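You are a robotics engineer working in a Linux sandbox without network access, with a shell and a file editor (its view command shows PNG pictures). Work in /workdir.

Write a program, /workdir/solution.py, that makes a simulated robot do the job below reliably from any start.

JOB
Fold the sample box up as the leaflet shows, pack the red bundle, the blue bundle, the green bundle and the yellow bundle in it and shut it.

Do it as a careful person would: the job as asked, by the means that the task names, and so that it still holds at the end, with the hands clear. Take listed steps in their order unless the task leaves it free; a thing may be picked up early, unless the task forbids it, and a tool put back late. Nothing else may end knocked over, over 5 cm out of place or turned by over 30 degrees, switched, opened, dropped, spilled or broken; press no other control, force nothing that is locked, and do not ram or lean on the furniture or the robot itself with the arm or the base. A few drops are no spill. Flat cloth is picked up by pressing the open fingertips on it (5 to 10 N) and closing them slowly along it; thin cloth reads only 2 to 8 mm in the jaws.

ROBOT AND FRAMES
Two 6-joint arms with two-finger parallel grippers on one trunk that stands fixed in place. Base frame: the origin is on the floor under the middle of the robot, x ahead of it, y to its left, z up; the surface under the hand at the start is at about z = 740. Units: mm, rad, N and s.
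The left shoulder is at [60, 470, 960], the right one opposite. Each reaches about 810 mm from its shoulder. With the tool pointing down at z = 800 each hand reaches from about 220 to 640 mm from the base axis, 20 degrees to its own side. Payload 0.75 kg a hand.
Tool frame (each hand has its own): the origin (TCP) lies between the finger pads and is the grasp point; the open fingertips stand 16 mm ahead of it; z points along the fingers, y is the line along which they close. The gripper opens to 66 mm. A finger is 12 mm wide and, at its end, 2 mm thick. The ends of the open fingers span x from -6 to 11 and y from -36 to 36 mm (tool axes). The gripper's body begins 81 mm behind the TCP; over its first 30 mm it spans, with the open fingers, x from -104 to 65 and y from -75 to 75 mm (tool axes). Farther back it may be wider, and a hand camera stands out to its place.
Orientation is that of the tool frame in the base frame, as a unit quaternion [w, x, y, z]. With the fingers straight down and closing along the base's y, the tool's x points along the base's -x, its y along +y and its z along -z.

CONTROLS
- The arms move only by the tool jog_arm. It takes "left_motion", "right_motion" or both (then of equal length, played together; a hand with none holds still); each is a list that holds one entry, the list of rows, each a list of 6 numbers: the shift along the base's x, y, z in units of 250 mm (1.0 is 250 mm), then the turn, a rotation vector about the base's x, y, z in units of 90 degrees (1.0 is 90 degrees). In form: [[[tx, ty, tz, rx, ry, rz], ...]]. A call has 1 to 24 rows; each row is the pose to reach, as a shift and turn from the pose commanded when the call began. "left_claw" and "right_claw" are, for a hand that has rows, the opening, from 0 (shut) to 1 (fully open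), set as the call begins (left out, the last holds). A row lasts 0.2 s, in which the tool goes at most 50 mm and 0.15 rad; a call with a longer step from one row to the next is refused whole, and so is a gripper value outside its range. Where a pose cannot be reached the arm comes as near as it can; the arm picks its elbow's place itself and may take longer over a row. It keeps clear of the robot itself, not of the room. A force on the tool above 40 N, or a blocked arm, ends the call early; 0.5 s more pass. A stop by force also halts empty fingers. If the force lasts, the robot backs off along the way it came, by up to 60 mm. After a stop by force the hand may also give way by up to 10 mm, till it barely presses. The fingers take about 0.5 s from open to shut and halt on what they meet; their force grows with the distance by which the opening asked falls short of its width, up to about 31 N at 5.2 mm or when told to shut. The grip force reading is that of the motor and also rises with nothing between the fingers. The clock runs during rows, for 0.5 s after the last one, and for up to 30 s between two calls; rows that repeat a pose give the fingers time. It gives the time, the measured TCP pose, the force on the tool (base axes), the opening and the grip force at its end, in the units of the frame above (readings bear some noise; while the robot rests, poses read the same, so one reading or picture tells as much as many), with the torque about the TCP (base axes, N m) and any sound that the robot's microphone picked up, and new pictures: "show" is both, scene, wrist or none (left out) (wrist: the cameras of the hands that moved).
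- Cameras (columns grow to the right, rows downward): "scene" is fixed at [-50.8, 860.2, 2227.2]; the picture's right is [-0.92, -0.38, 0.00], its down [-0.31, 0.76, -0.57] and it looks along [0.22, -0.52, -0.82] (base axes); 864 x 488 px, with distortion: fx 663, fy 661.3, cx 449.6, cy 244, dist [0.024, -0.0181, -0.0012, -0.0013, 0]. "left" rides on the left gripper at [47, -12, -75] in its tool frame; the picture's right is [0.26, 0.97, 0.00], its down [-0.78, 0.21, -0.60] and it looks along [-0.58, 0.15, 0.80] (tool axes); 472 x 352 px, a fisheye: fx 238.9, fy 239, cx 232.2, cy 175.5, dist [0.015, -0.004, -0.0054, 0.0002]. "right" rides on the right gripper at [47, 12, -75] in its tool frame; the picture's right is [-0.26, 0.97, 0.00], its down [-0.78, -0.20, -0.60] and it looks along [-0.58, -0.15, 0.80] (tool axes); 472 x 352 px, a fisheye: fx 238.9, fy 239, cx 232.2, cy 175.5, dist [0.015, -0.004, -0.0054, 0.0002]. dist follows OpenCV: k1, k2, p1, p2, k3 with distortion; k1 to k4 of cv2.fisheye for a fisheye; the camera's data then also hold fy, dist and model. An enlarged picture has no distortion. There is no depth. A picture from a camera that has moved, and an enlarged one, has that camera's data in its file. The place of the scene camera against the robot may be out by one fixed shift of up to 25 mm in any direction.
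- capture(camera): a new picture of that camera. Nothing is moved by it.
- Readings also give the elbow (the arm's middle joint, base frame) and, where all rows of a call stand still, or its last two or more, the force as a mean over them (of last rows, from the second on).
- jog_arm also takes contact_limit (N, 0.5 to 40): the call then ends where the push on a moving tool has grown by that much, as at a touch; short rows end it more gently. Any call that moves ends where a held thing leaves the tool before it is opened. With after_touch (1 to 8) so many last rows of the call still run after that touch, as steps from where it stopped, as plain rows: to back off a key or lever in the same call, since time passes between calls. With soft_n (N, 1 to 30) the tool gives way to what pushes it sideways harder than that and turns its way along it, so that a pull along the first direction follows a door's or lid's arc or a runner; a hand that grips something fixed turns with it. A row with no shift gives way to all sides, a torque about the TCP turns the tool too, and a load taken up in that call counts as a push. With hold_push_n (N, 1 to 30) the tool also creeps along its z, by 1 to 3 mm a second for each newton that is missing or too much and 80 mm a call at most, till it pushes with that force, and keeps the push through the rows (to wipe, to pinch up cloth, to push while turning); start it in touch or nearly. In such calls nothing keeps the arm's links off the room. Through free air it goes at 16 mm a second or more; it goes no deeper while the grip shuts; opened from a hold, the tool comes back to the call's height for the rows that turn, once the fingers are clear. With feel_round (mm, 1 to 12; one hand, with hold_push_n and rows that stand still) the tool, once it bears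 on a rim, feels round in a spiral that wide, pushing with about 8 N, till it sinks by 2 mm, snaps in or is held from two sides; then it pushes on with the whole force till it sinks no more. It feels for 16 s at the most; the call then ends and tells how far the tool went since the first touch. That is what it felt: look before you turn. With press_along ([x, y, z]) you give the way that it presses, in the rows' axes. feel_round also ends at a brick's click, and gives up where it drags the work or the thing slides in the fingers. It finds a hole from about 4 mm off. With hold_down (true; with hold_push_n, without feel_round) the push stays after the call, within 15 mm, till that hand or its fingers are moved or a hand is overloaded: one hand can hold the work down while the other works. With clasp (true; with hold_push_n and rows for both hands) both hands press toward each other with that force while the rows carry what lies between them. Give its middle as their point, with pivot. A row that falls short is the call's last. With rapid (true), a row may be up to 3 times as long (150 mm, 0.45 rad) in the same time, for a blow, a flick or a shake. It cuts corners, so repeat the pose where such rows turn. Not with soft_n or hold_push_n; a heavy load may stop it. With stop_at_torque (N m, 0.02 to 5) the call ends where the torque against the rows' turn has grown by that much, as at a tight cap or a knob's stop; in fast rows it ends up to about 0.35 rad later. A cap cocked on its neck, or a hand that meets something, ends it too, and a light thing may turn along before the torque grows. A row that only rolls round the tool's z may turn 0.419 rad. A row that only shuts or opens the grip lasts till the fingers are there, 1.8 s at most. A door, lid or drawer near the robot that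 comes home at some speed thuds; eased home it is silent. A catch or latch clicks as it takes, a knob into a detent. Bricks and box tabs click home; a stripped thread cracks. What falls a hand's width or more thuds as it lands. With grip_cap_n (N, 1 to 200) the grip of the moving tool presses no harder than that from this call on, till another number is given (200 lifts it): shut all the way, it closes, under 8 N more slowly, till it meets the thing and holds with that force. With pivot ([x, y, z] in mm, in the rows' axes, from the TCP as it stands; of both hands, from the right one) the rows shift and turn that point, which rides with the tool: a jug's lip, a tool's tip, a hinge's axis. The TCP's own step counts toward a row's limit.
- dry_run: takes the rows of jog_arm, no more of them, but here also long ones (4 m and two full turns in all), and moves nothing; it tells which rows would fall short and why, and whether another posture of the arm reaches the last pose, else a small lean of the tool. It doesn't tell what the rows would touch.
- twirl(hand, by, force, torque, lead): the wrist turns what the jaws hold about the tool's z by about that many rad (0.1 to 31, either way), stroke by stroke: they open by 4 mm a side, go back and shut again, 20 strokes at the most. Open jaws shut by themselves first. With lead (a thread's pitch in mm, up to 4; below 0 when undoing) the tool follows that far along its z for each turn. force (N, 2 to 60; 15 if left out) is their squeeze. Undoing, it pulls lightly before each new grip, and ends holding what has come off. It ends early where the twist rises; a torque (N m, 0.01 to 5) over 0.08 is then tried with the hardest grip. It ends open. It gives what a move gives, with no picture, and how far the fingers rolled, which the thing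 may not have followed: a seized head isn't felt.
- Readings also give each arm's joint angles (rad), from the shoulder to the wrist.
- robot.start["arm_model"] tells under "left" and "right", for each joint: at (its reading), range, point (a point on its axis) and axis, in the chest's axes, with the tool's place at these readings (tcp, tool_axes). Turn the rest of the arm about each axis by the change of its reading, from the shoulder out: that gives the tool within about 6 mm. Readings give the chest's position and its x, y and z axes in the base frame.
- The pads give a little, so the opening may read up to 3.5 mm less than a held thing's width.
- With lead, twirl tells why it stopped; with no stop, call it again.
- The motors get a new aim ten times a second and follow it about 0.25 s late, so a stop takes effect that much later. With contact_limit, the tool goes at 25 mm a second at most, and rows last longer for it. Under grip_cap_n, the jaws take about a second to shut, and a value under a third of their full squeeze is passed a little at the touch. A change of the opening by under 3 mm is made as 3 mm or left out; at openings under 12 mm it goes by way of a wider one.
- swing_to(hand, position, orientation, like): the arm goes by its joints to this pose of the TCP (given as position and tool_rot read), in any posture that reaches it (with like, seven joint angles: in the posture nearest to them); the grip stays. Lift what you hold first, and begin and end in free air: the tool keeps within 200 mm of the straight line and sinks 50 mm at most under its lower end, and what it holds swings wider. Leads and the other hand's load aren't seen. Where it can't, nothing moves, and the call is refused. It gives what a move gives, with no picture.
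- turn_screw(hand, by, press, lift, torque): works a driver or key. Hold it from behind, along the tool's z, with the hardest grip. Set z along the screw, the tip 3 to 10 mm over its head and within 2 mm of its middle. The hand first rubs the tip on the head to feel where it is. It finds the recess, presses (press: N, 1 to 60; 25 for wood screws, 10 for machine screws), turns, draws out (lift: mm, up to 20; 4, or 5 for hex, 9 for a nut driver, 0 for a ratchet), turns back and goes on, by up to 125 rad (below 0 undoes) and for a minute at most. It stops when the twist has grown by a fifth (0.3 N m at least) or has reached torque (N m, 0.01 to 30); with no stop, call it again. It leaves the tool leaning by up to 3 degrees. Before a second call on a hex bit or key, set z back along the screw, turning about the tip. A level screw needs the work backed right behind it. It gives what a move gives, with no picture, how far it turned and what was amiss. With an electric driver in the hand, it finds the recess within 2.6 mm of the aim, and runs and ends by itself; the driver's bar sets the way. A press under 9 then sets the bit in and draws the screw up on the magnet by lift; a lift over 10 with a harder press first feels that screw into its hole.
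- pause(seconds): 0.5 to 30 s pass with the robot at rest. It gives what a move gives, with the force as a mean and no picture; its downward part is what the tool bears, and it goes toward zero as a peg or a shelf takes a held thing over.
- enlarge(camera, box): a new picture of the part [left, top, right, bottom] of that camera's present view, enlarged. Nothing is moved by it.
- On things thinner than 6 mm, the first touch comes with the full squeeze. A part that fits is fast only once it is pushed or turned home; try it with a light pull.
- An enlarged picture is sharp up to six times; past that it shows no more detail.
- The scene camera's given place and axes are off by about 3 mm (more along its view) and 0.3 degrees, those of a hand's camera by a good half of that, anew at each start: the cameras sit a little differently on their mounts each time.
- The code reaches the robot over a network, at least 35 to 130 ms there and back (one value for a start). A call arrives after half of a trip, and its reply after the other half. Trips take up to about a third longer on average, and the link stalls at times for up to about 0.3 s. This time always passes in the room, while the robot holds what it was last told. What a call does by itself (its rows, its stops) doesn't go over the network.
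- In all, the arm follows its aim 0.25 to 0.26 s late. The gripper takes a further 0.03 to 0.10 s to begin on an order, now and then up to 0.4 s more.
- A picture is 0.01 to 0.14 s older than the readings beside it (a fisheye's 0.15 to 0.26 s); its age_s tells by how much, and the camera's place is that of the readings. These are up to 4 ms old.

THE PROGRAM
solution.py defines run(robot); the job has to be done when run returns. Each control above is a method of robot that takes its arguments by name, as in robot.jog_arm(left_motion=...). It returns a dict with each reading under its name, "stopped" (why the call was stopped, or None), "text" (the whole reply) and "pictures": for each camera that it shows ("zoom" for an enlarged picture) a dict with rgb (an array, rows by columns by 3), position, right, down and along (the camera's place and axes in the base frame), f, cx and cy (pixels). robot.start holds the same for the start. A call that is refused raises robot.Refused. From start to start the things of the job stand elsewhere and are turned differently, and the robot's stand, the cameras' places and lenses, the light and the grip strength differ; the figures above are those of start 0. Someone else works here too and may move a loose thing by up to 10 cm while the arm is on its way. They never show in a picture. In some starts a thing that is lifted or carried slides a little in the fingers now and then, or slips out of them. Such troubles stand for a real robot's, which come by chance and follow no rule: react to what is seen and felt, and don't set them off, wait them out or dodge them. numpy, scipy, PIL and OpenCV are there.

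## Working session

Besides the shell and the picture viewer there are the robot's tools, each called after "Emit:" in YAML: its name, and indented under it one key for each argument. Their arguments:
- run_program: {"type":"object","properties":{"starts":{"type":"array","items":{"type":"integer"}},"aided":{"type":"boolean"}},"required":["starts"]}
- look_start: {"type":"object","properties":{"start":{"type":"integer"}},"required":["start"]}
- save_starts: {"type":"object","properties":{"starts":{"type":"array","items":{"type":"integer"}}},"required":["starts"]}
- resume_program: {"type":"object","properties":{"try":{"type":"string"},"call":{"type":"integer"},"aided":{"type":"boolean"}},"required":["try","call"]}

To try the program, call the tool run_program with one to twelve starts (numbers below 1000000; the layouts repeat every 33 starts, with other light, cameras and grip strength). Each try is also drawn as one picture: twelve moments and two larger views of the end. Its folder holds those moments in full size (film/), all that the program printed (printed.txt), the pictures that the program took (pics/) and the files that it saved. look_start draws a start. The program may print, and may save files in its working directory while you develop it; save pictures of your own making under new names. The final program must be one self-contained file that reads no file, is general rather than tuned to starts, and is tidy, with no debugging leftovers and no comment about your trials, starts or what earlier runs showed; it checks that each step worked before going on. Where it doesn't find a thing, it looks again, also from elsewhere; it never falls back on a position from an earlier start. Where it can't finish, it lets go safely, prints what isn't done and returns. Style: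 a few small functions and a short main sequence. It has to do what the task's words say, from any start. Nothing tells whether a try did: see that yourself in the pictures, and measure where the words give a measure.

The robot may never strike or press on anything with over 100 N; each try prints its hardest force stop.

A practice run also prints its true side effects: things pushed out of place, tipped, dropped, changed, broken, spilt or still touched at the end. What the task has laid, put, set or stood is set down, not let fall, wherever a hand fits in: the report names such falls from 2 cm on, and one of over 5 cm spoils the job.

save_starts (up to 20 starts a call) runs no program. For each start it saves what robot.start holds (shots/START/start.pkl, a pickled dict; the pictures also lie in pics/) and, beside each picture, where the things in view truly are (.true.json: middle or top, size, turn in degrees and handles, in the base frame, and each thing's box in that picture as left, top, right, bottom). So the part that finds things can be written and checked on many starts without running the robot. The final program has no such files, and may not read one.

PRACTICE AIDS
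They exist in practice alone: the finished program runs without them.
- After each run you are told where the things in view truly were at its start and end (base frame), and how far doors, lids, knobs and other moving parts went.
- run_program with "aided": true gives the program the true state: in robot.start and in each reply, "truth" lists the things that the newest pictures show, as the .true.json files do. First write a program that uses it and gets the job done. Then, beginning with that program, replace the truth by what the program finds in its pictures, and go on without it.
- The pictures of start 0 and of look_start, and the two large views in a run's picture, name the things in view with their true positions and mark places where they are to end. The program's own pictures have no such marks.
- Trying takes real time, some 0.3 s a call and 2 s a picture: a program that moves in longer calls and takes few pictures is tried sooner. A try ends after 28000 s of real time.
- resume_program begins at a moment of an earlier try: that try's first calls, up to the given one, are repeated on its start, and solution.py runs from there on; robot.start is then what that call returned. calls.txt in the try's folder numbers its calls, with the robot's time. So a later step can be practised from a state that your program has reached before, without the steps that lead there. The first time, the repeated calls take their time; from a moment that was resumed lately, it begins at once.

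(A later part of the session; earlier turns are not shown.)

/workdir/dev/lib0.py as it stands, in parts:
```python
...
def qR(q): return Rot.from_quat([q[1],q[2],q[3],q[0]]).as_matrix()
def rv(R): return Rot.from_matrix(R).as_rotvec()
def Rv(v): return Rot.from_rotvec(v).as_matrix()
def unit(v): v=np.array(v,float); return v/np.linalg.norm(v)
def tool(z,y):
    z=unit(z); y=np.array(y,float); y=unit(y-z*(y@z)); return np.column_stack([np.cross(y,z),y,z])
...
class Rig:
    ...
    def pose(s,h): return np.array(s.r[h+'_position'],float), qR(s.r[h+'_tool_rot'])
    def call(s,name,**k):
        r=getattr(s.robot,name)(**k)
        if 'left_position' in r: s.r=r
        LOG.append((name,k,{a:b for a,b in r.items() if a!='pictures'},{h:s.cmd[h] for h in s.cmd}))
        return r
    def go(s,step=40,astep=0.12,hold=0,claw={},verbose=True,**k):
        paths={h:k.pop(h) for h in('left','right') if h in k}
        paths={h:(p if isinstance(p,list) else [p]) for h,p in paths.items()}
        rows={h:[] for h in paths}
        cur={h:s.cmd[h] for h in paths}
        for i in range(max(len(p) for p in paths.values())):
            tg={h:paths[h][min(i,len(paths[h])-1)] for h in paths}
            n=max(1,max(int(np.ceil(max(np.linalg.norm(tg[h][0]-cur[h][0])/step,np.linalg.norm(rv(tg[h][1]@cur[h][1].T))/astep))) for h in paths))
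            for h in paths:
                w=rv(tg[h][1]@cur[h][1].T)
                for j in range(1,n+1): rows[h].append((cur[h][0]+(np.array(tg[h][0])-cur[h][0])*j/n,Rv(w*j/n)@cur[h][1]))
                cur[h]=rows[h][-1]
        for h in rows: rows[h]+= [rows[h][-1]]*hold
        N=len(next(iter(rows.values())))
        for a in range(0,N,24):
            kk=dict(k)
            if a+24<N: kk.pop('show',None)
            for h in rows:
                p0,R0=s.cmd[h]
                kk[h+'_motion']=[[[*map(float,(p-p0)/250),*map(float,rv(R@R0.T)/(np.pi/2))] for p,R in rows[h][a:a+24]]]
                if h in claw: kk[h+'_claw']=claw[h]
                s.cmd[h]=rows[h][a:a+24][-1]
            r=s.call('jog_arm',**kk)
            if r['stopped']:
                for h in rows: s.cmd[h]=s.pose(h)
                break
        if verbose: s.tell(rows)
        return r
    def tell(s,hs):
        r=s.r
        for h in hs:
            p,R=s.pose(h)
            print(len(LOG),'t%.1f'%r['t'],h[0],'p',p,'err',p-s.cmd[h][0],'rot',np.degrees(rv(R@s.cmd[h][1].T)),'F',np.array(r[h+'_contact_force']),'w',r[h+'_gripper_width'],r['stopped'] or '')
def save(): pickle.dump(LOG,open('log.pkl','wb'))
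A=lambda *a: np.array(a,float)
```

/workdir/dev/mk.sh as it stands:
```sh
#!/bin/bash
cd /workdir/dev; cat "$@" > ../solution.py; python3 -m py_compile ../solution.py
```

```bash
cd /workdir; d=$(ls -d runs/* | tail -1); cut -c1-900 $d/printed.txt; ls $d $d/pics
```

```text
1 t2.6 l p [ 380.8  379.1 1048.4] err [ 0.8 -0.9 -1.6] rot [-0.3  0.5 -0. ] F [ 8.7 -3.2  2.2] w 65.9 
1 t2.6 r p [ 381.9 -378.  1051.2] err [1.9 2.  1.2] rot [ 0.3  0.6 -0.1] F [9.3 2.9 2.9] w 65.9 
t: 2.6
left_position: [380.8, 379.1, 1048.4]
left_tool_rot: [-0.004, 0.0, 1.0, -0.003]
left_contact_force: [8.7, -3.2, 2.2]
left_mean force: [8.17, -3.34, 2.66]
left_wrist_torque: [0.1, 0.04, 0.07]
left_gripper_width: 65.9
left_grasp_force: 0.1
left_joint angles: [0.272, -0.082, 0.0, 1.705, 0.007, 1.524, 0.271]
left_elbow: [93.0, 460.9, 1263.9]
right_position: [381.9, -378.0, 1051.2]
right_tool_rot: [-0.005, 0.001, 1.0, 0.003]
right_contact_force: [9.3, 2.9, 2.9]
right_mean force: [8.77, 3.18, 2.38]
right_wrist_torque: [-0.03, -0.14, -0.11]
right_gripper_width: 65.9
right_grasp_force: 0.0
right_joint angles: [0.272, -0.075, 0.0, 1.689, 0.009, 1.538, 0.274]
right_elbow: [95.2, -460.2, 1263.9]
left joints allow a turn about the tool's z of: [3.316, -2.793]
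right joints allow a turn about the tool's z of: [2.793, -3.316]
chest position: [-0.0, -0.1, 960.0]
chest axes: [[1.0, 0.0, 0.0], [0.0, 1.0, 0.0], [0.0, 0.0, 1.0]]
dict_keys(['stopped', 'text', 't', 'left_position', 'left_tool_rot', 'left_contact_force', 'left_mean force', 'left_wrist_torque', 'left_gripper_width', 'left_grasp_force', 'left_joint angles', 'left_elbow', 'right_position', 'right_tool_rot', 'right_contact_force', 'right_mean force', 'right_wrist_torque', 'right_gripper_width', 'right_grasp_force', 'right_joint angles', 'right_elbow', "left joints allow a turn about the tool's z of", "right joints allow a turn about the tool's z of", 'chest position', 'chest axes', 'truth', 'pictures'])
6 t5.6 l p [397.8 124.4 898. ] err [-2.2  4.4 -2. ] rot [ 0.1  0.2 -0.2] F [-8.   9.1 -0.4] w 65.9 
['sample box', 'bundle', 'sample box inside', 'bundle', 'bundle', 'bundle', 'sample box front wall', 'sample box right side', 'sample box wall top', 'sample box left side', 'sample box back wall', 'sample box right front ear', 'sample box inner wall', 'sample box left front ear', 'sample box right back ear', 'sample box left back ear']
7 t7.2 l p [400.1 123.1 790.7] err [0.1 3.1 0.7] rot [-0.3 -0.3  0. ] F [0.  0.6 3.8] w 0.0 
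['sample box', 'bundle', 'sample box inside', 'bundle', 'bundle', 'bundle', 'sample box front wall', 'sample box right side', 'sample box wall top', 'sample box left side', 'sample box back wall', 'sample box inner wall', 'sample box right front ear', 'sample box left front ear', 'sample box right back ear', 'sample box left back ear']
8 t9.7 l p [399.7 123.7 757.5] err [0. 0. 0.] rot [0. 0. 0.] F [-0.1  0.5  0.4] w 0.0 stopped in row 10 (left hand): the force on the tool changed by as much as was asked; the commanded pose now lies on the row's line, as far along as the tool got
t: 9.7
left_position: [399.7, 123.7, 757.5]
left_tool_rot: [0.004, 0.0, 1.0, -0.003]
left_contact_force: [-0.1, 0.5, 0.4]
left_wrist_torque: [-0.08, 0.02, -0.04]
left_gripper_width: 0.0
left_grasp_force: 19.0
left_joint angles: [0.794, 0.74, 0.0, 1.492, 0.002, 0.901, 0.794]
left_elbow: [232.3, 294.2, 1141.0]
right_position: [381.8, -378.4, 1051.0]
right_tool_rot: [-0.004, 0.001, 1.0, 0.003]
right_contact_force: [0.9, 0.2, 0.6]
right_wrist_torque: [0.07, -0.1, -0.01]
right_gripper_width: 65.9
right_grasp_force: 0.0
right_joint angles: [0.272, -0.077, 0.0, 1.691, 0.007, 1.534, 0.274]
right_elbow: [95.2, -460.2, 1263.9]
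left joints allow a turn about the tool's z of: [3.84, -2.269]
chest position: [-0.0, -0.1, 960.0]
chest axes: [[1.0, 0.0, 0.0], [0.0, 1.0, 0.0], [0.0, 0.0, 1.0]]
stopped in row 10 (left hand): the force on the tool changed by as much as was asked; the commanded pose now lies on the row's line, as far along as the tool got
9 t10.9 l p [400.6 123.2 757.7] err [ 0.9 -0.5  3.2] rot [-0.2 -0.1 -0. ] F [-1.8  2.3  3. ] w 0.0 
10 t12.1 l p [401.1 122.7 757.6] err [ 1.4 -1.   6.1] rot [-0.3 -0.2 -0. ] F [-4.2  3.9  7.4] w 0.0 
11 t13.2 l p [401.1 122.6 757.5] err [ 1.4 -1.1  9. ] rot [-0.5 -0.3 -0. ] F [-4.   5.1 11. ] w 0.0 
12 t14.4 l p [401.3 122.4 757.5] err [ 1.6 -1.3 12. ] rot [-0.5 -0.5 -0. ] F [-7.5  7.3 13.5] w 0.0 
13 t15.6 l p [401.9 121.5 757.4] err [ 2.2 -2.2 14.9] rot [-0.7 -0.6 -0. ] F [-7.5  8.3 17.9] w 0.0 
14 t16.8 l p [402.7 120.9 757.5] err [ 3.  -2.8 18. ] rot [-0.8 -0.7 -0. ] F [-9.4 10.2 20.7] w 0.0 
15 t19.4 l p [431.  106.3 757.5] err [ -8.7 -17.4  18. ] rot [-1.5 -0.8 -1.3] F [-13.1   5.8  17.5] w 0.0 
[{'name': 'sample box', 'centre': [437.0, 77.0, 741.0], 'size': [193.0, 183.0, 3.0], 'yaw': -175.0, 'tilt': 0, 'foot_top_z': [740.0, 743.0]}, {'name': 'bundle', 'centre': [498.0, 373.0, 752.0], 'size': [73.0, 45.0, 25.0], 'yaw': -1.0, 'tilt': 0, 'foot_top_z': [740.0, 765.0]}, {'name': 'sample box inside', 'top': [437.0, 75.0, 743.0], 'size': [166.0, 146.0], 'yaw': -175.0}, {'name': 'bundle', 'centre': [550.0, 304.0, 752.0], 'size': [73.0, 45.0, 25.0], 'yaw': 4.0, 'tilt': 0, 'foot_top_z': [740.0, 765.0]}, {'name': 'bundle', 'centre': [420.0, -371.0, 752.0], 'size': [73.0, 45.0, 25.0], 'yaw': -102.0, 'tilt': 0, 'foot_top_z': [740.0, 765.0]}, {'name': 'bundle', 'centre': [515.0, -348.0, 752.0], 'size': [73.0, 45.0, 25.0], 'yaw': 180.0, 'tilt': 0, 'foot_top_z':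 [740.0, 765.0]}, {'name': 'sample box front wall', 'centre': [428.0, 193.0, 742.0], 'moves': 'turns', 'axis': [1.0, 0.08, 0.0], 'piv
16 t20.8 l p [436.5 126.9 786.9] err [ -3.2   3.2 -12.6] rot [0.8 1.1 0.3] F [-0.3  0.  -5.6] w 0.0 
{'stopped': None, 'text': 'left hand would fall short: row 1 (row 1: joint 2 at its end (1 is at the shoulder); short by 263.0 mm and 0.0 rad; no clear posture reaches the last pose from here)', 'left hand would fall short': 'row 1 (row 1: joint 2 at its end (1 is at the shoulder); short by 263.0 mm and 0.0 rad; no clear posture reaches the last pose from here)', 'truth': [{'name': 'sample box', 'centre': [437.0, 80.0, 741.0], 'size': [193.0, 183.0, 3.0], 'yaw': -175.0, 'tilt': 0, 'foot_top_z': [740.0, 743.0]}, {'name': 'bundle', 'centre': [498.0, 373.0, 752.0], 'size': [73.0, 45.0, 25.0], 'yaw': -1.0, 'tilt': 0, 'foot_top_z': [740.0, 765.0]}, {'name': 'sample box inside', 'top': [438.0, 78.0, 743.0], 'size': [166.0, 146.0], 'yaw': -175.0}, {'name': 'bundle', 'centre': [550.0, 304.0, 752.0], 'size': [73.0, 45.0, 25.0], 'yaw': 4.0, 'tilt': 0, 'foot_top_z': [740.0, 765.0]}, {'name': 'bundl
runs/005_start13:
calls.txt
film
film.png
log.pkl
pics
printed.txt
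solution.py

runs/005_start13/pics:
000_left.json
000_left.png
000_right.json
000_right.png
000_scene.json
000_scene.png
001_left.json
001_left.png
001_right.json
001_right.png
001_scene.json
001_scene.png
002_zoom.json
002_zoom.png
003_zoom.json
003_zoom.png
004_zoom.json
004_zoom.png
005_zoom.json
005_zoom.png
006_left.json
006_left.png
008_left.json
008_left.png
017_left.json
017_left.png
017_scene.json
017_scene.png
```

```bash
cd /workdir/dev; cat > viz.py <<'E'
import numpy as np, json, cv2, pickle, glob
np.set_printoptions(precision=1, suppress=True, linewidth=200)
def load(path):
    c=json.load(open(path.replace('.png','.json')))
    for k in ('position','right','down','along','dist'):
        if k in c: c[k]=np.array(c[k],float)
    c['rgb']=cv2.imread(path)[:,:,::-1].copy()
    return c
def project(c,P):
    d=np.asarray(P,float)-c['position']
    x,y,z=d@c['right'],d@c['down'],d@c['along']
    m=c.get('model')
    if m=='fisheye':
        r=np.hypot(x,y); th=np.arctan2(r,z); k=c['dist']; t2=th*th
        s=th*(1+t2*(k[0]+t2*(k[1]+t2*(k[2]+t2*k[3]))))/np.maximum(r,1e-9); u,v=x*s,y*s
    else:
        u,v=x/z,y/z
        if m=='radial':
            k1,k2,p1,p2,k3=c['dist']; r2=u*u+v*v; s=1+r2*(k1+r2*(k2+r2*k3))
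            u,v=u*s+2*p1*u*v+p2*(r2+2*u*u), v*s+p1*(r2+2*v*v)+2*p2*u*v
    return np.stack([c['f']*u+c['cx'],c.get('fy',c['f'])*v+c['cy']],-1)
def last(k=-1): return sorted(glob.glob('/workdir/runs/*'))[k]
E
cat > /tmp/a.py <<'E'
import sys; sys.path.insert(0,'/workdir/dev')
from viz import *
d='/workdir/runs/005_start13/pics/'
a=np.radians(-174); R=np.array([[np.cos(a),-np.sin(a),0],[np.sin(a),np.cos(a),0],[0,0,1]])
S=2.6
ys,xs=np.meshgrid(np.arange(-215,375,1/S),np.arange(-165,165,1/S))
P=np.stack([xs,ys,xs*0],-1)@R.T+[407,94,743]
out=np.zeros(xs.shape+(3,),np.uint8)
for i in range(2,6):
    c=load(d+f'00{i}_zoom.png'); uv=project(c,P).astype(np.float32)
    im=cv2.remap(c['rgb'],uv[...,0],uv[...,1],cv2.INTER_LINEAR)
    m=(uv[...,0]>1)&(uv[...,0]<862)&(uv[...,1]>1)&(uv[...,1]<484)
    out[m]=im[m]
out=np.clip(out*1.4,0,255).astype(np.uint8)
for y in range(-200,375,50):
    cv2.putText(out,str(y),(int((y+215)*S),12),0,0.4,(255,255,255))
    for x in range(-150,165,50): cv2.drawMarker(out,(int((y+215)*S),int((x+165)*S)),(0,0,255),0,5)
cv2.imwrite('/tmp/m0.png',out[:,:,::-1])
E
python3 /tmp/a.py
```

```text
(no output)
```

View /tmp/m0.png

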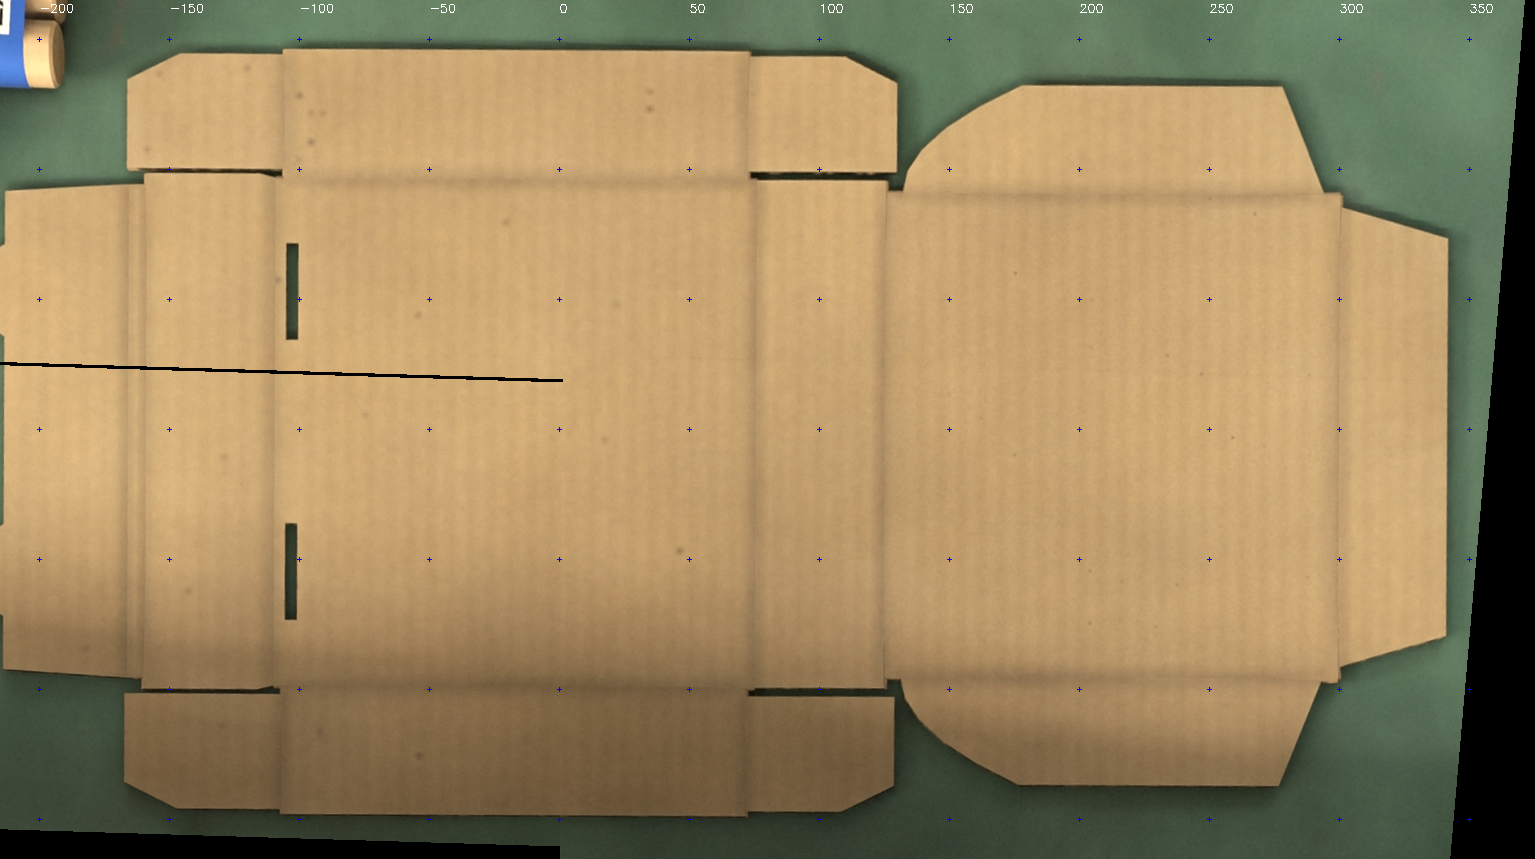

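View /workdir/runs/005_start13/pics/006_left.png

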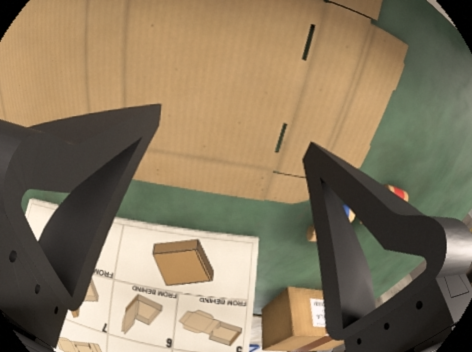

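```bash
cd /workdir/dev; cat > /tmp/a.py <<'E'
import json,numpy as np
from collections import defaultdict
np.set_printoptions(precision=2,suppress=True)
obs=[]
for i in range(33):
    t={}
    for c in ['scene','left','right']:
        for x in json.load(open(f'/workdir/shots/{i}/pics/000_{c}.true.json'))['things']:
            if x['name']!='bundle': t[x['name']]=x
    obs.append(t)
acc=defaultdict(list)
for t in obs:
    s=t['sample box']; c=np.array(s['centre'])
    far=[t[n] for n in ('sample box lid flap','sample box lid','sample box back wall') if n in t]
    near=[t[n] for n in ('sample box inner wall','sample box wall top','sample box front wall','sample box') if n in t]
    if not far: continue
    d=np.array(far[0]['centre'])-np.array(near[0]['centre']); a=np.arctan2(d[1],d[0])-np.pi/2
    R=np.array([[np.cos(a),-np.sin(a),0],[np.sin(a),np.cos(a),0],[0,0,1]])
    for n,x in t.items():
        for k in ('centre','pivot','top'):
            if k in x: acc[n,k].append((np.array(x[k])-c)@R)
        if 'handles' in x: acc[n,'handle'].append((np.array(x['handles'][0])-c)@R)
for k in sorted(acc): print(k,len(acc[k]),np.mean(acc[k],0),np.std(acc[k],0))
E
python3 /tmp/a.py
```

```text
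('sample box', 'centre') 33 [0. 0. 0.] [0. 0. 0.]
('sample box back wall', 'centre') 31 [  0.03 116.32   0.  ] [0.34 0.32 0.  ]
('sample box back wall', 'pivot') 31 [-0.01 91.61  0.  ] [0.37 0.48 0.  ]
('sample box front wall', 'centre') 32 [  -0.02 -116.29    0.  ] [0.44 0.38 0.  ]
('sample box front wall', 'pivot') 32 [ -0.02 -91.59   0.  ] [0.37 0.44 0.  ]
('sample box inner wall', 'centre') 24 [   0.01 -171.59    0.  ] [0.39 0.35 0.  ]
('sample box inner wall', 'handle') 24 [  -0.07 -187.69    0.  ] [0.38 0.35 0.  ]
('sample box inner wall', 'pivot') 24 [   0.08 -147.5     0.  ] [0.35 0.39 0.  ]
('sample box inside', 'top') 32 [0.03 1.79 2.  ] [0.27 0.45 0.  ]
('sample box left back ear', 'centre') 11 [-121.02  115.73    0.  ] [0.3  0.36 0.  ]
('sample box left back ear', 'handle') 11 [-111.2   136.84    0.  ] [0.42 0.29 0.  ]
('sample box left back ear', 'pivot') 11 [-121.97   88.21    0.  ] [0.36 0.38 0.  ]
('sample box left front ear', 'centre') 11 [-121.02 -117.45    0.  ] [0.48 0.54 0.  ]
('sample box left front ear', 'handle') 11 [-111.29 -140.18    0.  ] [0.33 0.52 0.  ]
('sample box left front ear', 'pivot') 11 [-121.93  -88.17    0.  ] [0.28 0.33 0.  ]
('sample box left lid wing', 'centre') 15 [-111.11  230.7     0.  ] [0.51 0.29 0.  ]
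('sample box left lid wing', 'handle') 15 [-125.18  241.74    0.  ] [0.39 0.32 0.  ]
('sample box left lid wing', 'pivot') 15 [-92.17 227.44   0.  ] [0.31 0.5  0.  ]
('sample box left side', 'centre') 9 [-121.28   -0.03    0.  ] [0.28 0.56 0.  ]
('sample box left side', 'pivot') 9 [-96.31   0.02   0.  ] [0.32 0.53 0.  ]
('sample box lid', 'centre') 32 [ -0.02 227.36   0.  ] [0.45 0.37 0.  ]
('sample box lid', 'pivot') 32 [  0.03 140.6    0.  ] [0.38 0.42 0.  ]
('sample box lid flap', 'centre') 23 [  0.15 333.77   0.  ] [0.32 0.36 0.  ]
('sample box lid flap', 'handle') 23 [  0.03 346.65   0.  ] [0.46 0.44 0.  ]
('sample box lid flap', 'pivot') 23 [  0.26 313.55   0.  ] [0.49 0.38 0.  ]
('sample box right back ear', 'centre') 31 [121.07 115.78   0.  ] [0.39 0.42 0.  ]
('sample box right back ear', 'handle') 31 [116.84 136.73   0.  ] [0.39 0.42 0.  ]
('sample box right back ear', 'pivot') 31 [121.83  88.16   0.  ] [0.4  0.41 0.  ]
('sample box right front ear', 'centre') 30 [ 121.07 -117.49    0.  ] [0.39 0.47 0.  ]
('sample box right front ear', 'handle') 30 [ 116.72 -140.07    0.  ] [0.35 0.42 0.  ]
('sample box right front ear', 'pivot') 30 [121.74 -88.13   0.  ] [0.41 0.47 0.  ]
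('sample box right lid wing', 'centre') 29 [111.21 230.58   0.  ] [0.43 0.38 0.  ]
('sample box right lid wing', 'handle') 29 [125.08 241.72   0.  ] [0.43 0.48 0.  ]
('sample box right lid wing', 'pivot') 29 [ 92.06 227.3    0.  ] [0.44 0.35 0.  ]
('sample box right side', 'centre') 26 [121.21  -0.06   0.  ] [0.37 0.44 0.  ]
('sample box right side', 'pivot') 26 [96.59 -0.09  0.  ] [0.38 0.39 0.  ]
('sample box wall top', 'centre') 28 [  -0.04 -144.15    0.  ] [0.36 0.44 0.  ]
('sample box wall top', 'pivot') 28 [  -0.03 -140.6     0.  ] [0.39 0.46 0.  ]
```

```bash
cd /workdir/dev; cat > /tmp/a.py <<'E'
import sys; sys.path.insert(0,'/workdir/dev')
from viz import *
def rect(i,z,S=0.4):
    c=load(f'/workdir/shots/{i}/pics/000_scene.png')
    xs,ys=np.meshgrid(np.arange(900,50,-1/S),np.arange(700,-700,-1/S),indexing='ij')
    uv=project(c,np.stack([xs,ys,xs*0+z],-1)).astype(np.float32)
    im=cv2.remap(c['rgb'],uv[...,0],uv[...,1],cv2.INTER_LINEAR)
    for x in range(100,900,100):
        cv2.putText(im,str(x),(0,int((900-x)*S)),0,0.35,(255,255,0))
        for y in range(-600,700,100): cv2.drawMarker(im,(int((700-y)*S),int((900-x)*S)),(255,255,0),0,3)
    cv2.putText(im,f'{i} z{z}',(40,12),0,0.5,(255,0,0))
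    return im
L=[(13,740),(13,833),(14,740),(14,833),(1,740),(5,740),(12,740),(28,740),(27,740)]
ims=[rect(*a) for a in L]
cv2.imwrite('/tmp/m0.png',np.vstack([np.hstack(ims[i:i+3]) for i in (0,3,6)])[:,:,::-1])
E
python3 /tmp/a.py
```

```text
(no output)
```

View /tmp/m0.png

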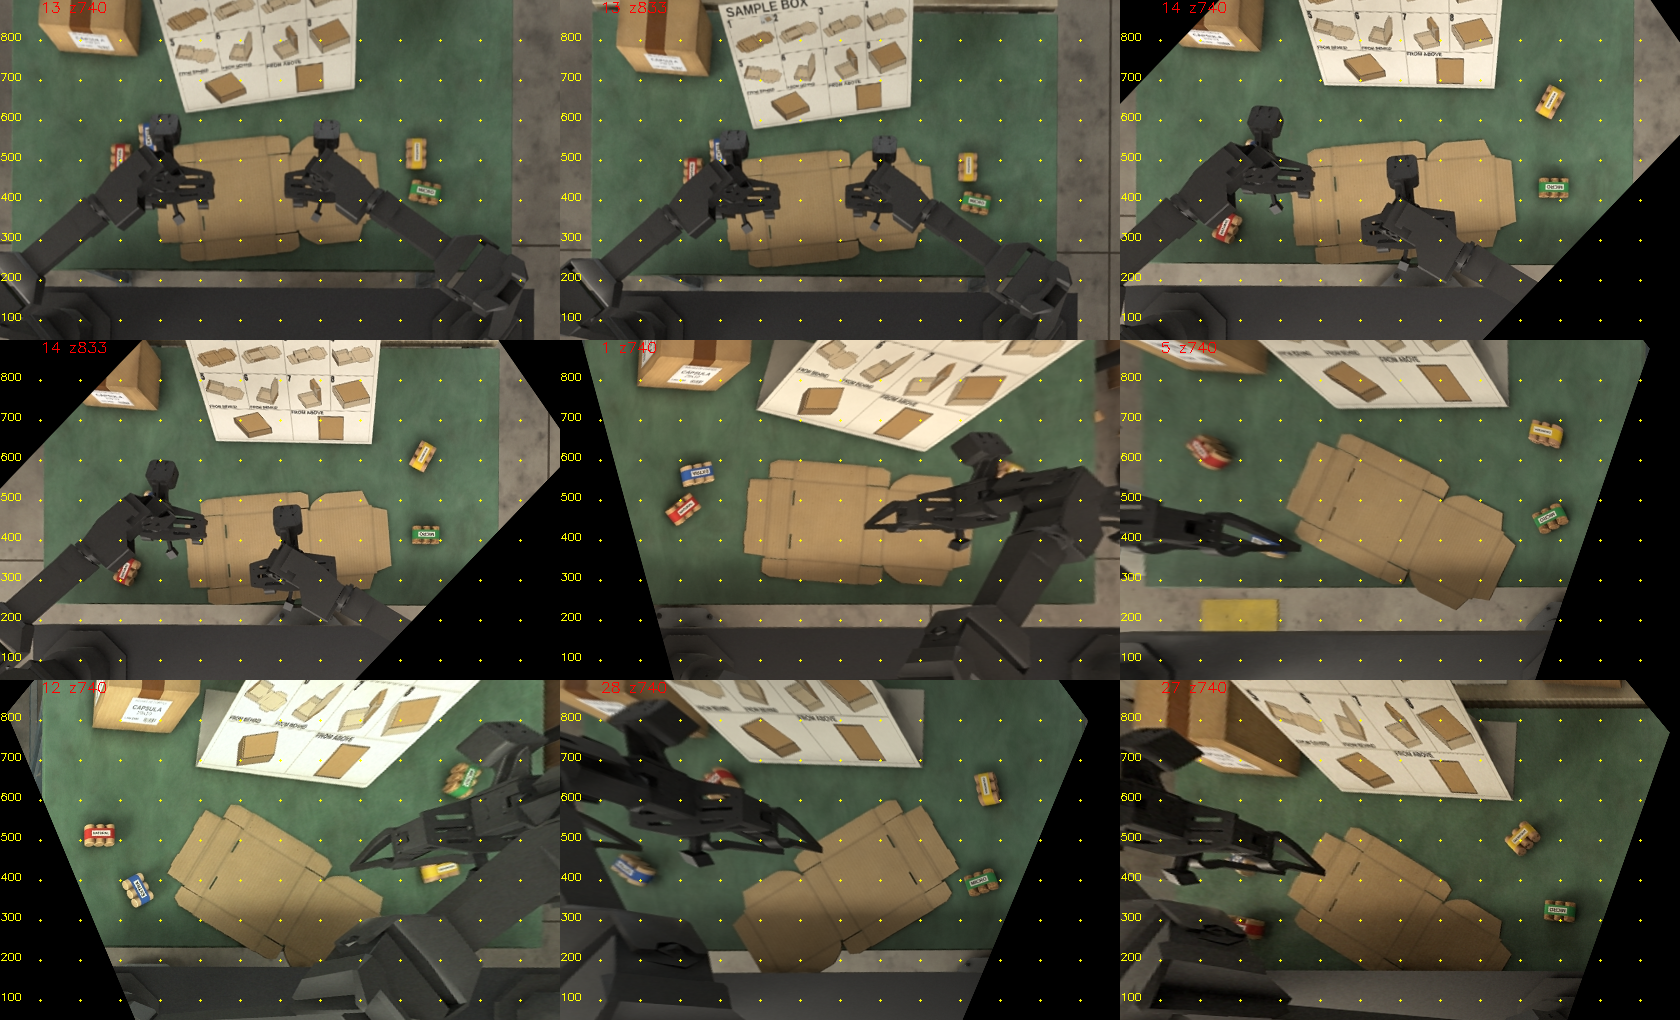

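```bash
cd /workdir/dev; cat > kin.py <<'E'
JI=[0,1,3,4,5,6]
class Kin:
    def __init__(s,m,chest=(0,0,960)):
        s.q0=np.array(m['at'])[JI]; s.lim=np.array(m['range'])[JI]
        s.pt=np.array(m['point'])[JI]+chest; s.ax=np.array([unit(m['axis'][i]) for i in JI])
        s.p=np.array(m['tcp'])+chest; s.R=Rot.from_matrix(np.array(m['tool_axes']).T).as_matrix()
    def fk(s,q):
        R=np.eye(3); t=np.zeros(3); pts=[]; axs=[]
        for a,p,d in zip(s.ax,s.pt,q-s.q0):
            pts.append(R@p+t); axs.append(R@a)
            K=np.array([[0,-a[2],a[1]],[a[2],0,-a[0]],[-a[1],a[0],0]])
            Q=np.eye(3)+np.sin(d)*K+(1-np.cos(d))*K@K
            t=t+R@(p-Q@p); R=R@Q
        p=R@s.p+t; axs=np.array(axs)
        return p,R@s.R,np.vstack([np.cross(axs,p-np.array(pts)).T,axs.T])
    def ik(s,p,R,q=None):
        q=s.q0.copy() if q is None else np.array(q,float)
        W=np.array([1,1,1,200,200,200.])
        for i in range(100):
            pp,RR,J=s.fk(q); e=np.r_[p-pp,rv(R@RR.T)]*W
            if np.linalg.norm(e)<0.02: break
            J=J*W[:,None]; d=np.linalg.solve(J.T@J+np.eye(6)*20,J.T@e)
            q=np.clip(q+d*min(1,0.3/np.abs(d).max()),s.lim[:,0],s.lim[:,1])
        return q,np.linalg.norm(e)
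E
cat > /tmp/a.py <<'E'
exec(open('/workdir/dev/lib0.py').read()); exec(open('/workdir/dev/kin.py').read())
np.set_printoptions(precision=2)
st=pickle.load(open('/workdir/shots/13/start.pkl','rb'))
K=Kin(st['arm_model']['left'])
L=pickle.load(open('/workdir/runs/005_start13/log.pkl','rb'))
for n,k,r,cmd in L:
    if n!='jog_arm': continue
    q=np.array(r['left_joint angles'])[JI]
    p,R,J=K.fk(q)
    q,_=K.ik(np.array(r['left_position']),qR(r['left_tool_rot']),q)
    qc,e=K.ik(*cmd['left'],q)
    F=np.array(r.get('left_mean force',r['left_contact_force'])); T=np.array(r['left_wrist_torque'])
    tau=J.T@np.r_[F/1000,T]
    print(p-r['left_position'],'dq mrad',(q-qc)*1000,'tau',tau)
E
python3 /tmp/a.py
```

```text
[-0.1  -0.04  0.05] dq mrad [-2.77  7.57 -3.04  7.91  1.59 -3.17] tau [ 0.26 -0.05 -2.62  0.13 -1.68  0.07]
[ 0.07 -0.03  0.24] dq mrad [ -3.68 -10.81  25.42   1.52 -10.37  -8.16] tau [-0.04  0.99  3.43 -0.08  2.25 -0.11]
[0.24 0.21 0.1 ] dq mrad [ -4.56 -12.28  21.05  -0.09 -17.26  -4.52] tau [-0.29 -1.47 -0.99 -0.09 -0.1  -0.05]
[-0.07  0.35 -0.11] dq mrad [ -4.25 -50.03  28.97  -1.93  11.18  -3.05] tau [-0.1  -0.15  0.03 -0.01  0.04 -0.04]
[ 0.1   0.22 -0.29] dq mrad [-1.17 -6.27 -0.65  1.78  2.67 -2.27] tau [-0.07 -1.26 -0.09  0.02  0.48 -0.01]
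[ 0.02  0.29 -0.18] dq mrad [ -1.17 -12.03  -1.13   1.75   6.07  -2.27] tau [-0.11 -2.27  0.25  0.1   1.03  0.04]
[ 0.02  0.39 -0.08] dq mrad [ -1.02 -19.5    1.91   1.72   7.68  -2.11] tau [-0.13 -3.67  0.14 -0.01  1.48 -0.05]
[0.37 0.03 0.16] dq mrad [ -0.44 -25.91   2.34  -0.12  12.25  -0.39] tau [-0.35 -4.16  1.07 -0.06  2.33 -0.05]
[0.19 0.51 0.28] dq mrad [ -0.58 -31.56   1.72   1.66  14.27  -1.65] tau [-0.19 -5.92  0.38 -0.01  2.49 -0.04]
[ 0.2   0.28 -0.29] dq mrad [ -0.89 -37.12   0.06   1.64  18.66  -1.94] tau [-0.19 -7.35  0.35  0.06  2.93 -0.04]
[ 0.49  0.5  -0.5 ] dq mrad [ 32.59 -36.02   2.34  10.96   5.66   4.44] tau [ 2.31 -6.52  0.17  0.9   2.45  0.1 ]
[ 0.19  0.08 -0.05] dq mrad [-1.64 23.04  3.08  3.6  -1.92  2.62] tau [ 0.14  2.36  0.93  0.16 -0.29  0.11]
```

```bash
cd /workdir/dev; cat >> lib0.py <<'E'
SHORT={'right side':'RS','left side':'LS','right front ear':'RF','left front ear':'LF','right back ear':'RB','left back ear':'LB','front wall':'FW','wall top':'WT','inner wall':'IW','back wall':'BW','lid':'LD','right lid wing':'RW','left lid wing':'LW','lid flap':'FL'}
def truth(r):
    T={}
    for t in r.get('truth',[]):
        if t['name']=='sample box': T['box']=(t['centre'],t['yaw'],t['tilt'])
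        n=t['name'][11:]
        if n in SHORT: T[SHORT[n]]=t['now']
    return T
def tt(r): return ' '.join(f'{k}={v:.0f}' if k!='box' else '%.0f,%.0f,%.0f y%.0f t%.0f'%(*v[0],v[1],v[2]) for k,v in truth(r).items() if k=='box' or abs(v)>0.4)
def Rz(a): return Rv([0,0,np.radians(a)])
def Rx(a): return Rv([np.radians(a),0,0])
def Ry(a): return Rv([0,np.radians(a),0])
def boxframe(r):
    c,y,_=truth(r)['box']; return A(c[0],c[1],740),Rz(y)
E
python3 - <<'E'
s=open('/workdir/dev/lib0.py').read()
s=s.replace("""                for h in rows: s.cmd[h]=s.pose(h)
""","""                for h in rows:
                    P=[old[h]]+rows[h][a:a+24]; p=s.pose(h)[0]; best=None
                    for (p0,R0),(p1,R1) in zip(P,P[1:]):
                        d=p1-p0; u=np.clip((p-p0)@d/max(d@d,1e-9),0,1); e=np.linalg.norm(p0+u*d-p)
                        if best is None or e<best[0]: best=(e,(p0+u*d,Rv(u*rv(R1@R0.T))@R0))
                    s.cmd[h]=best[1]
""").replace("            kk=dict(k)\n","            kk=dict(k); old=dict(s.cmd)\n").replace("r['stopped'] or '')","(r['stopped'] or '')[:70],'|',tt(r))")
open('/workdir/dev/lib0.py','w').write(s)
E
cat > e2.py <<'E'
def run(robot):
    g=Rig(robot)
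    o,B=boxframe(robot.start)
    def at(p,Rb,tip=A(0,0,16)):
        R=B@Rb; return (o+B@np.array(p,float)-R@tip,R)
    # right hand holds
    RH=tool([0,-np.sin(.35),-np.cos(.35)],[0,1,0])
    RH=Rx(-20)@tool([0,0,-1],[0,-1,0])
    LH=Ry(15)@tool([0,0,-1],[-1,0,0])
    tipL=A(0,-33,16)
    g.go(left=at([156,-50,150],LH,tipL),right=at([-10,70,150],RH),claw={'right':0},hold=2)
    g.go(left=at([156,-50,30],LH,tipL),right=at([-10,70,25],RH),hold=2,show='both')
    g.go(right=at([-10,70,-15],RH),contact_limit=4,step=5)
    r=g.go(right=g.cmd['right'],hold=4,hold_push_n=12,hold_down=True); print(r['text'][-400:])
    g.go(left=at([156,-50,-15],LH,tipL),contact_limit=3,step=5,show='both')
    g.tell(['right'])
    p0,R0=g.cmd['left']
    p0=p0-A(0,0,1)
    for d in (4,8,12,16,20,24):
        g.go(left=(p0+B@A(-d,0,0),R0),hold=1)
    g.call('capture',camera='left')
    for a in (5,10,15,20,30,45,60,75,90,105):
        c,s=np.cos(np.radians(a)),np.sin(np.radians(a))
        g.go(left=(p0+B@A(-24-49*(1-c),0,49*s*(1-a/300)),R0),hold=1,show='both' if a in(20,90) else 'none')
    g.go(left=(g.cmd['left'][0]+A(0,0,80),R0),hold=1,show='both')
    r=g.call('pause',seconds=10); print(tt(r))
    save()
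E
./mk.sh lib0.py e2.py; cat > pr.sh <<'E'
#!/bin/bash
d=$(ls -d /workdir/runs/* | tail -${1:-1} | head -1); echo $d; cut -c1-${2:-260} $d/printed.txt
E
chmod +x pr.sh
```

```text
(no output)
```

Emit:
run_program:
  starts: [0]
  aided: true

```text
start 0: the program ran to its end; ended at 39 s after 24 calls; force stops 0; side effects: postbox is still touched; picture: runs/006_start0/film.png
truly, at the start (base frame, mm): sample box middle [393.0, -12.0, 741.0], turned -179.0 degrees; bundle middle [324.0, 312.0, 752.0], turned -68.0 degrees; sample box inside top [393.0, -14.0, 743.0], turned -179.0 degrees; bundle middle [404.0, 286.0, 752.0], turned 99.0 degrees; bundle middle [435.0, -564.0, 752.0], turned 33.0 degrees; bundle middle [312.0, -465.0, 752.0], turned -85.0 degrees; sample box right side middle [271.0, -15.0, 741.0], turned to 0.0 degrees (shut 90.0, open 0.0); sample box right front ear middle [269.0, 102.0, 741.0], turned to -0.0 degrees (shut 90.0, open 0.0); sample box right back ear middle [274.0, -131.0, 741.0], turned to 0.0 degrees (shut 90.0, open 0.0); sample box right lid wing middle [287.0, -246.0, 741.0], turned to 0.0 degrees (shut 90.0, open 0.0); sample box back wall middle [395.0, -129.0, 741.0], turned to -0.0 degrees (shut 90.0, open 0.0); sample box front wall middle [390.0, 104.0, 741.0], turned to -0.0 degrees (shut 90.0, open 0.0); sample box lid middle [398.0, -240.0, 741.0], turned to 0.0 degrees (shut 90.0, open 0.0); sample box wall top middle [389.0, 132.0, 741.0], turned to -0.0 degrees (shut 90.0, open 0.0); sample box inner wall middle [388.0, 159.0, 741.0], turned to 0.0 degrees (shut 90.0, open 0.0); sample box lid flap middle [401.0, -346.0, 741.0], turned to 0.0 degrees (shut 90.0, open 0.0)
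truly, at the end (base frame, mm): sample box middle [400.0, -4.0, 741.0], turned -179.0 degrees; bundle middle [324.0, 312.0, 752.0], turned -68.0 degrees; sample box inside top [400.0, -5.0, 743.0], turned -179.0 degrees; bundle middle [404.0, 286.0, 752.0], turned 99.0 degrees; bundle middle [435.0, -564.0, 752.0], turned 33.0 degrees; bundle middle [312.0, -465.0, 752.0], turned -85.0 degrees; sample box back wall middle [402.0, -120.0, 742.0], turned to 0.0 degrees (shut 90.0, open 0.0); sample box left back ear middle [523.0, -117.0, 742.0], turned to 0.0 degrees (shut 90.0, open 0.0); sample box right back ear middle [281.0, -122.0, 742.0], turned to 0.0 degrees (shut 90.0, open 0.0); sample box left side middle [521.0, -1.0, 742.0], turned to 0.0 degrees (shut 90.0, open 0.0); sample box right side middle [278.0, -6.0, 742.0], turned to 0.0 degrees (shut 90.0, open 0.0); sample box lid middle [404.0, -231.0, 742.0], turned to -0.0 degrees (shut 90.0, open 0.0); sample box front wall middle [397.0, 113.0, 742.0], turned to 0.0 degrees (shut 90.0, open 0.0); sample box right front ear middle [276.0, 111.0, 742.0], turned to 0.0 degrees (shut 90.0, open 0.0); sample box left lid wing middle [516.0, -232.0, 742.0], turned to 0.0 degrees (shut 90.0, open 0.0); sample box wall top middle [396.0, 140.0, 742.0], turned to -0.0 degrees (shut 90.0, open 0.0)
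truly, parts that move: sample box right side turns from 90 (shut) to 0 (open) degrees: 0 at the start, 0 to 0 on the way, 0 at the end; sample box right front ear turns from 90 (shut) to 0 (open) degrees: -0 at the start, -0 to -0 on the way, 0 at the end; sample box right back ear turns from 90 (shut) to 0 (open) degrees: 0 at the start, 0 to 0 on the way, 0 at the end; sample box right lid wing turns from 90 (shut) to 0 (open) degrees: 0 at the start, 0 to 0 on the way, 0 at the end; sample box back wall turns from 90 (shut) to 0 (open) degrees: -0 at the start, -0 to -0 on the way, 0 at the end; sample box front wall turns from 90 (shut) to 0 (open) degrees: -0 at the start, -0 to -0 on the way, 0 at the end; sample box lid turns from 90 (shut) to 0 (open) degrees: 0 at the start, 0 to 0 on the way, -0 at the end; sample box wall top turns from 90 (shut) to 0 (open) degrees: -0 at the start, -0 to -0 on the way, -0 at the end
-0.0001, 1.0]]
5 t10.4 l p [263.5  41.  796.6] err [-0.4  5.2  2.6] rot [0.2 1.8 0.1] F [-0.7  1.  -2.4] w 66.0 stopped in row 3 (left hand): the force on the tool changed by as much | 398,-6,741 y-179 t0
5 t10.4 r p [405.9 -82.1 759.6] err [ 1.6  5.2 -0.3] rot [ 1.4 -1.  -0.4] F [-7.9 -8.9 14.6] w 0.0 stopped in row 3 (left hand): the force on the tool changed by as much | 398,-6,741 y-179 t0
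6 t11.5 l p [265.2  41.6 796.7] err [-2.7  5.8  3.7] rot [0.3 1.8 0. ] F [-2.3  2.2 -0.5] w 66.0  | 398,-6,741 y-179 t0
7 t12.5 l p [269.6  41.9 798.1] err [-2.3  6.   5.1] rot [0.2 1.8 0. ] F [-4.   7.5  0. ] w 66.0  | 398,-6,741 y-179 t0
8 t13.5 l p [272.9  42.2 798.6] err [-3.   6.2  5.6] rot [0.1 1.8 0.1] F [-4.2  8.   0.4] w 66.0  | 398,-6,741 y-179 t0
9 t14.5 l p [277.7  41.2 800.5] err [-2.2  5.2  7.5] rot [-0.3  1.7  0. ] F [-5.7 10.   2.9] w 66.0  | 399,-5,741 y-179 t0
10 t15.5 l p [281.4  41.8 800.7] err [-2.5  5.7  7.7] rot [-0.2  1.7  0. ] F [-5.2 10.1  2.8] w 66.0  | 399,-5,741 y-179 t0
11 t16.5 l p [285.1  41.1 800.6] err [-2.8  4.9  7.6] rot [-0.3  1.7  0. ] F [-5.3 10.8  2.5] w 66.0  | 399,-5,741 y-179 t0
13 t17.6 l p [284.3  42.7 800.5] err [-3.8  6.5  3.3] rot [ 0.3  1.9 -0.1] F [-3.1  5.9 -0.9] w 66.0  | 399,-5,741 y-179 t0
14 t18.6 l p [285.   43.1 801.5] err [-3.6  6.9  0.3] rot [ 0.5  2.  -0. ] F [-2.5  4.2 -3.2] w 66.0  | 399,-5,741 y-179 t0
15 t19.6 l p [285.4  44.2 802.2] err [-4.1  8.  -2.8] rot [ 0.9  2.1 -0.1] F [-0.2  1.3 -5.5] w 66.0  | 399,-5,741 y-179 t0
16 t20.6 l p [286.4  44.4 804.4] err [-4.4  8.2 -4.2] rot [ 1.   2.2 -0.1] F [-1.6  0.4 -6.3] w 66.0  | 399,-5,741 y-179 t0
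17 t21.7 l p [290.5  44.8 809.9] err [-3.9  8.5 -5.1] rot [ 1.   2.2 -0.1] F [-1.   0.9 -6.2] w 66.0  | 399,-5,741 y-179 t0
18 t22.7 l p [298.7  45.1 816.9] err [-3.5  8.7 -5.5] rot [1.1 2.3 0. ] F [-1.2  0.1 -6.2] w 66.0  | 399,-5,741 y-179 t0
19 t23.7 l p [308.9  44.2 824. ] err [-3.5  7.6 -2.9] rot [0.7 2.3 0.2] F [-1.7  2.3 -3.5] w 66.0  | 399,-5,741 y-179 t0
20 t24.7 l p [321.9  42.2 832.4] err [-2.3  5.4  3.9] rot [0.1 1.9 0.1] F [-4.9  8.7 -0.3] w 66.0  | 399,-5,741 y-179 t0
21 t25.7 l p [335.   41.5 833.8] err [-1.9  4.5  6.5] rot [-0.2  1.8  0.1] F [-6.3 10.2  1.2] w 66.0  | 399,-5,741 y-179 t0
22 t26.8 l p [347.5  41.7 830.1] err [-2.1  4.5  6.3] rot [-0.2  1.8  0.1] F [-6.7 11.3  1.8] w 66.0  | 399,-5,741 y-179 t0
23 t28.0 l p [347.4  42.7 896.7] err [-2.2  5.5 -7.1] rot [1.1 2.5 0.2] F [-1.2  0.3 -5.2] w 66.0  | 399,-4,741 y-179 t0
400,-4,741 y-179 t0
```

```bash
cd /workdir/dev; cat >> lib0.py <<'E'
import builtins
def print(*a,**k):
    with open('out.txt','a') as f: builtins.print(*a,file=f)
E
sed -i 's/printed.txt/out.txt/' pr.sh
cat > e3.py <<'E'
def run(robot):
    g=Rig(robot)
    K={h:Kin(robot.start['arm_model'][h]) for h in('left','right')}
    NL=tool([0,0,-1],[1,0,0]); NR=tool([0,0,-1],[-1,0,0])
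    poses=[((A(420,150,860),NL),(A(420,-200,860),NR)),
           ((A(300,100,850),Ry(-15)@NL),(A(480,-170,850),Rx(20)@NR)),
           ((A(500,90,850),Rx(-22)@NL),(A(300,-150,850),Ry(-15)@NR))]
    for PL,PR in poses:
        g.go(left=PL,right=PR,hold=1)
        q={h:K[h].ik(*P,np.array(g.r[h+'_joint angles'])[JI])[0] for h,P in(('left',PL),('right',PR))}
        S=A(1,-1,1,1,1,1)
        for i,d in enumerate([0.07,0,0,-0.07,0,0.005,0.01,0.015,0.02,0.01,0,-0.01,-0.02,-0.03,-0.04]):
            tg={h:K[h].fk(q[h]+d*S)[:2] for h in q}
            g.go(**tg,hold=1,verbose=False,show='wrist' if i in(1,4) else 'none')
            print('%.3f'%d,*[ (h[0],np.round((np.array(g.r[h+'_joint angles'])[JI]-q[h]-d*S)*1000*S)) for h in q], np.array(g.r['left_contact_force']))
            if i==4:
                g.call('pause',seconds=5)
                print('pause',*[ (h[0],np.round((np.array(g.r[h+'_joint angles'])[JI]-q[h]-d*S)*1000*S)) for h in q], np.array(g.r['left_contact_force']))
    save()
E
./mk.sh lib0.py kin.py e3.py
```

```text
(no output)
```

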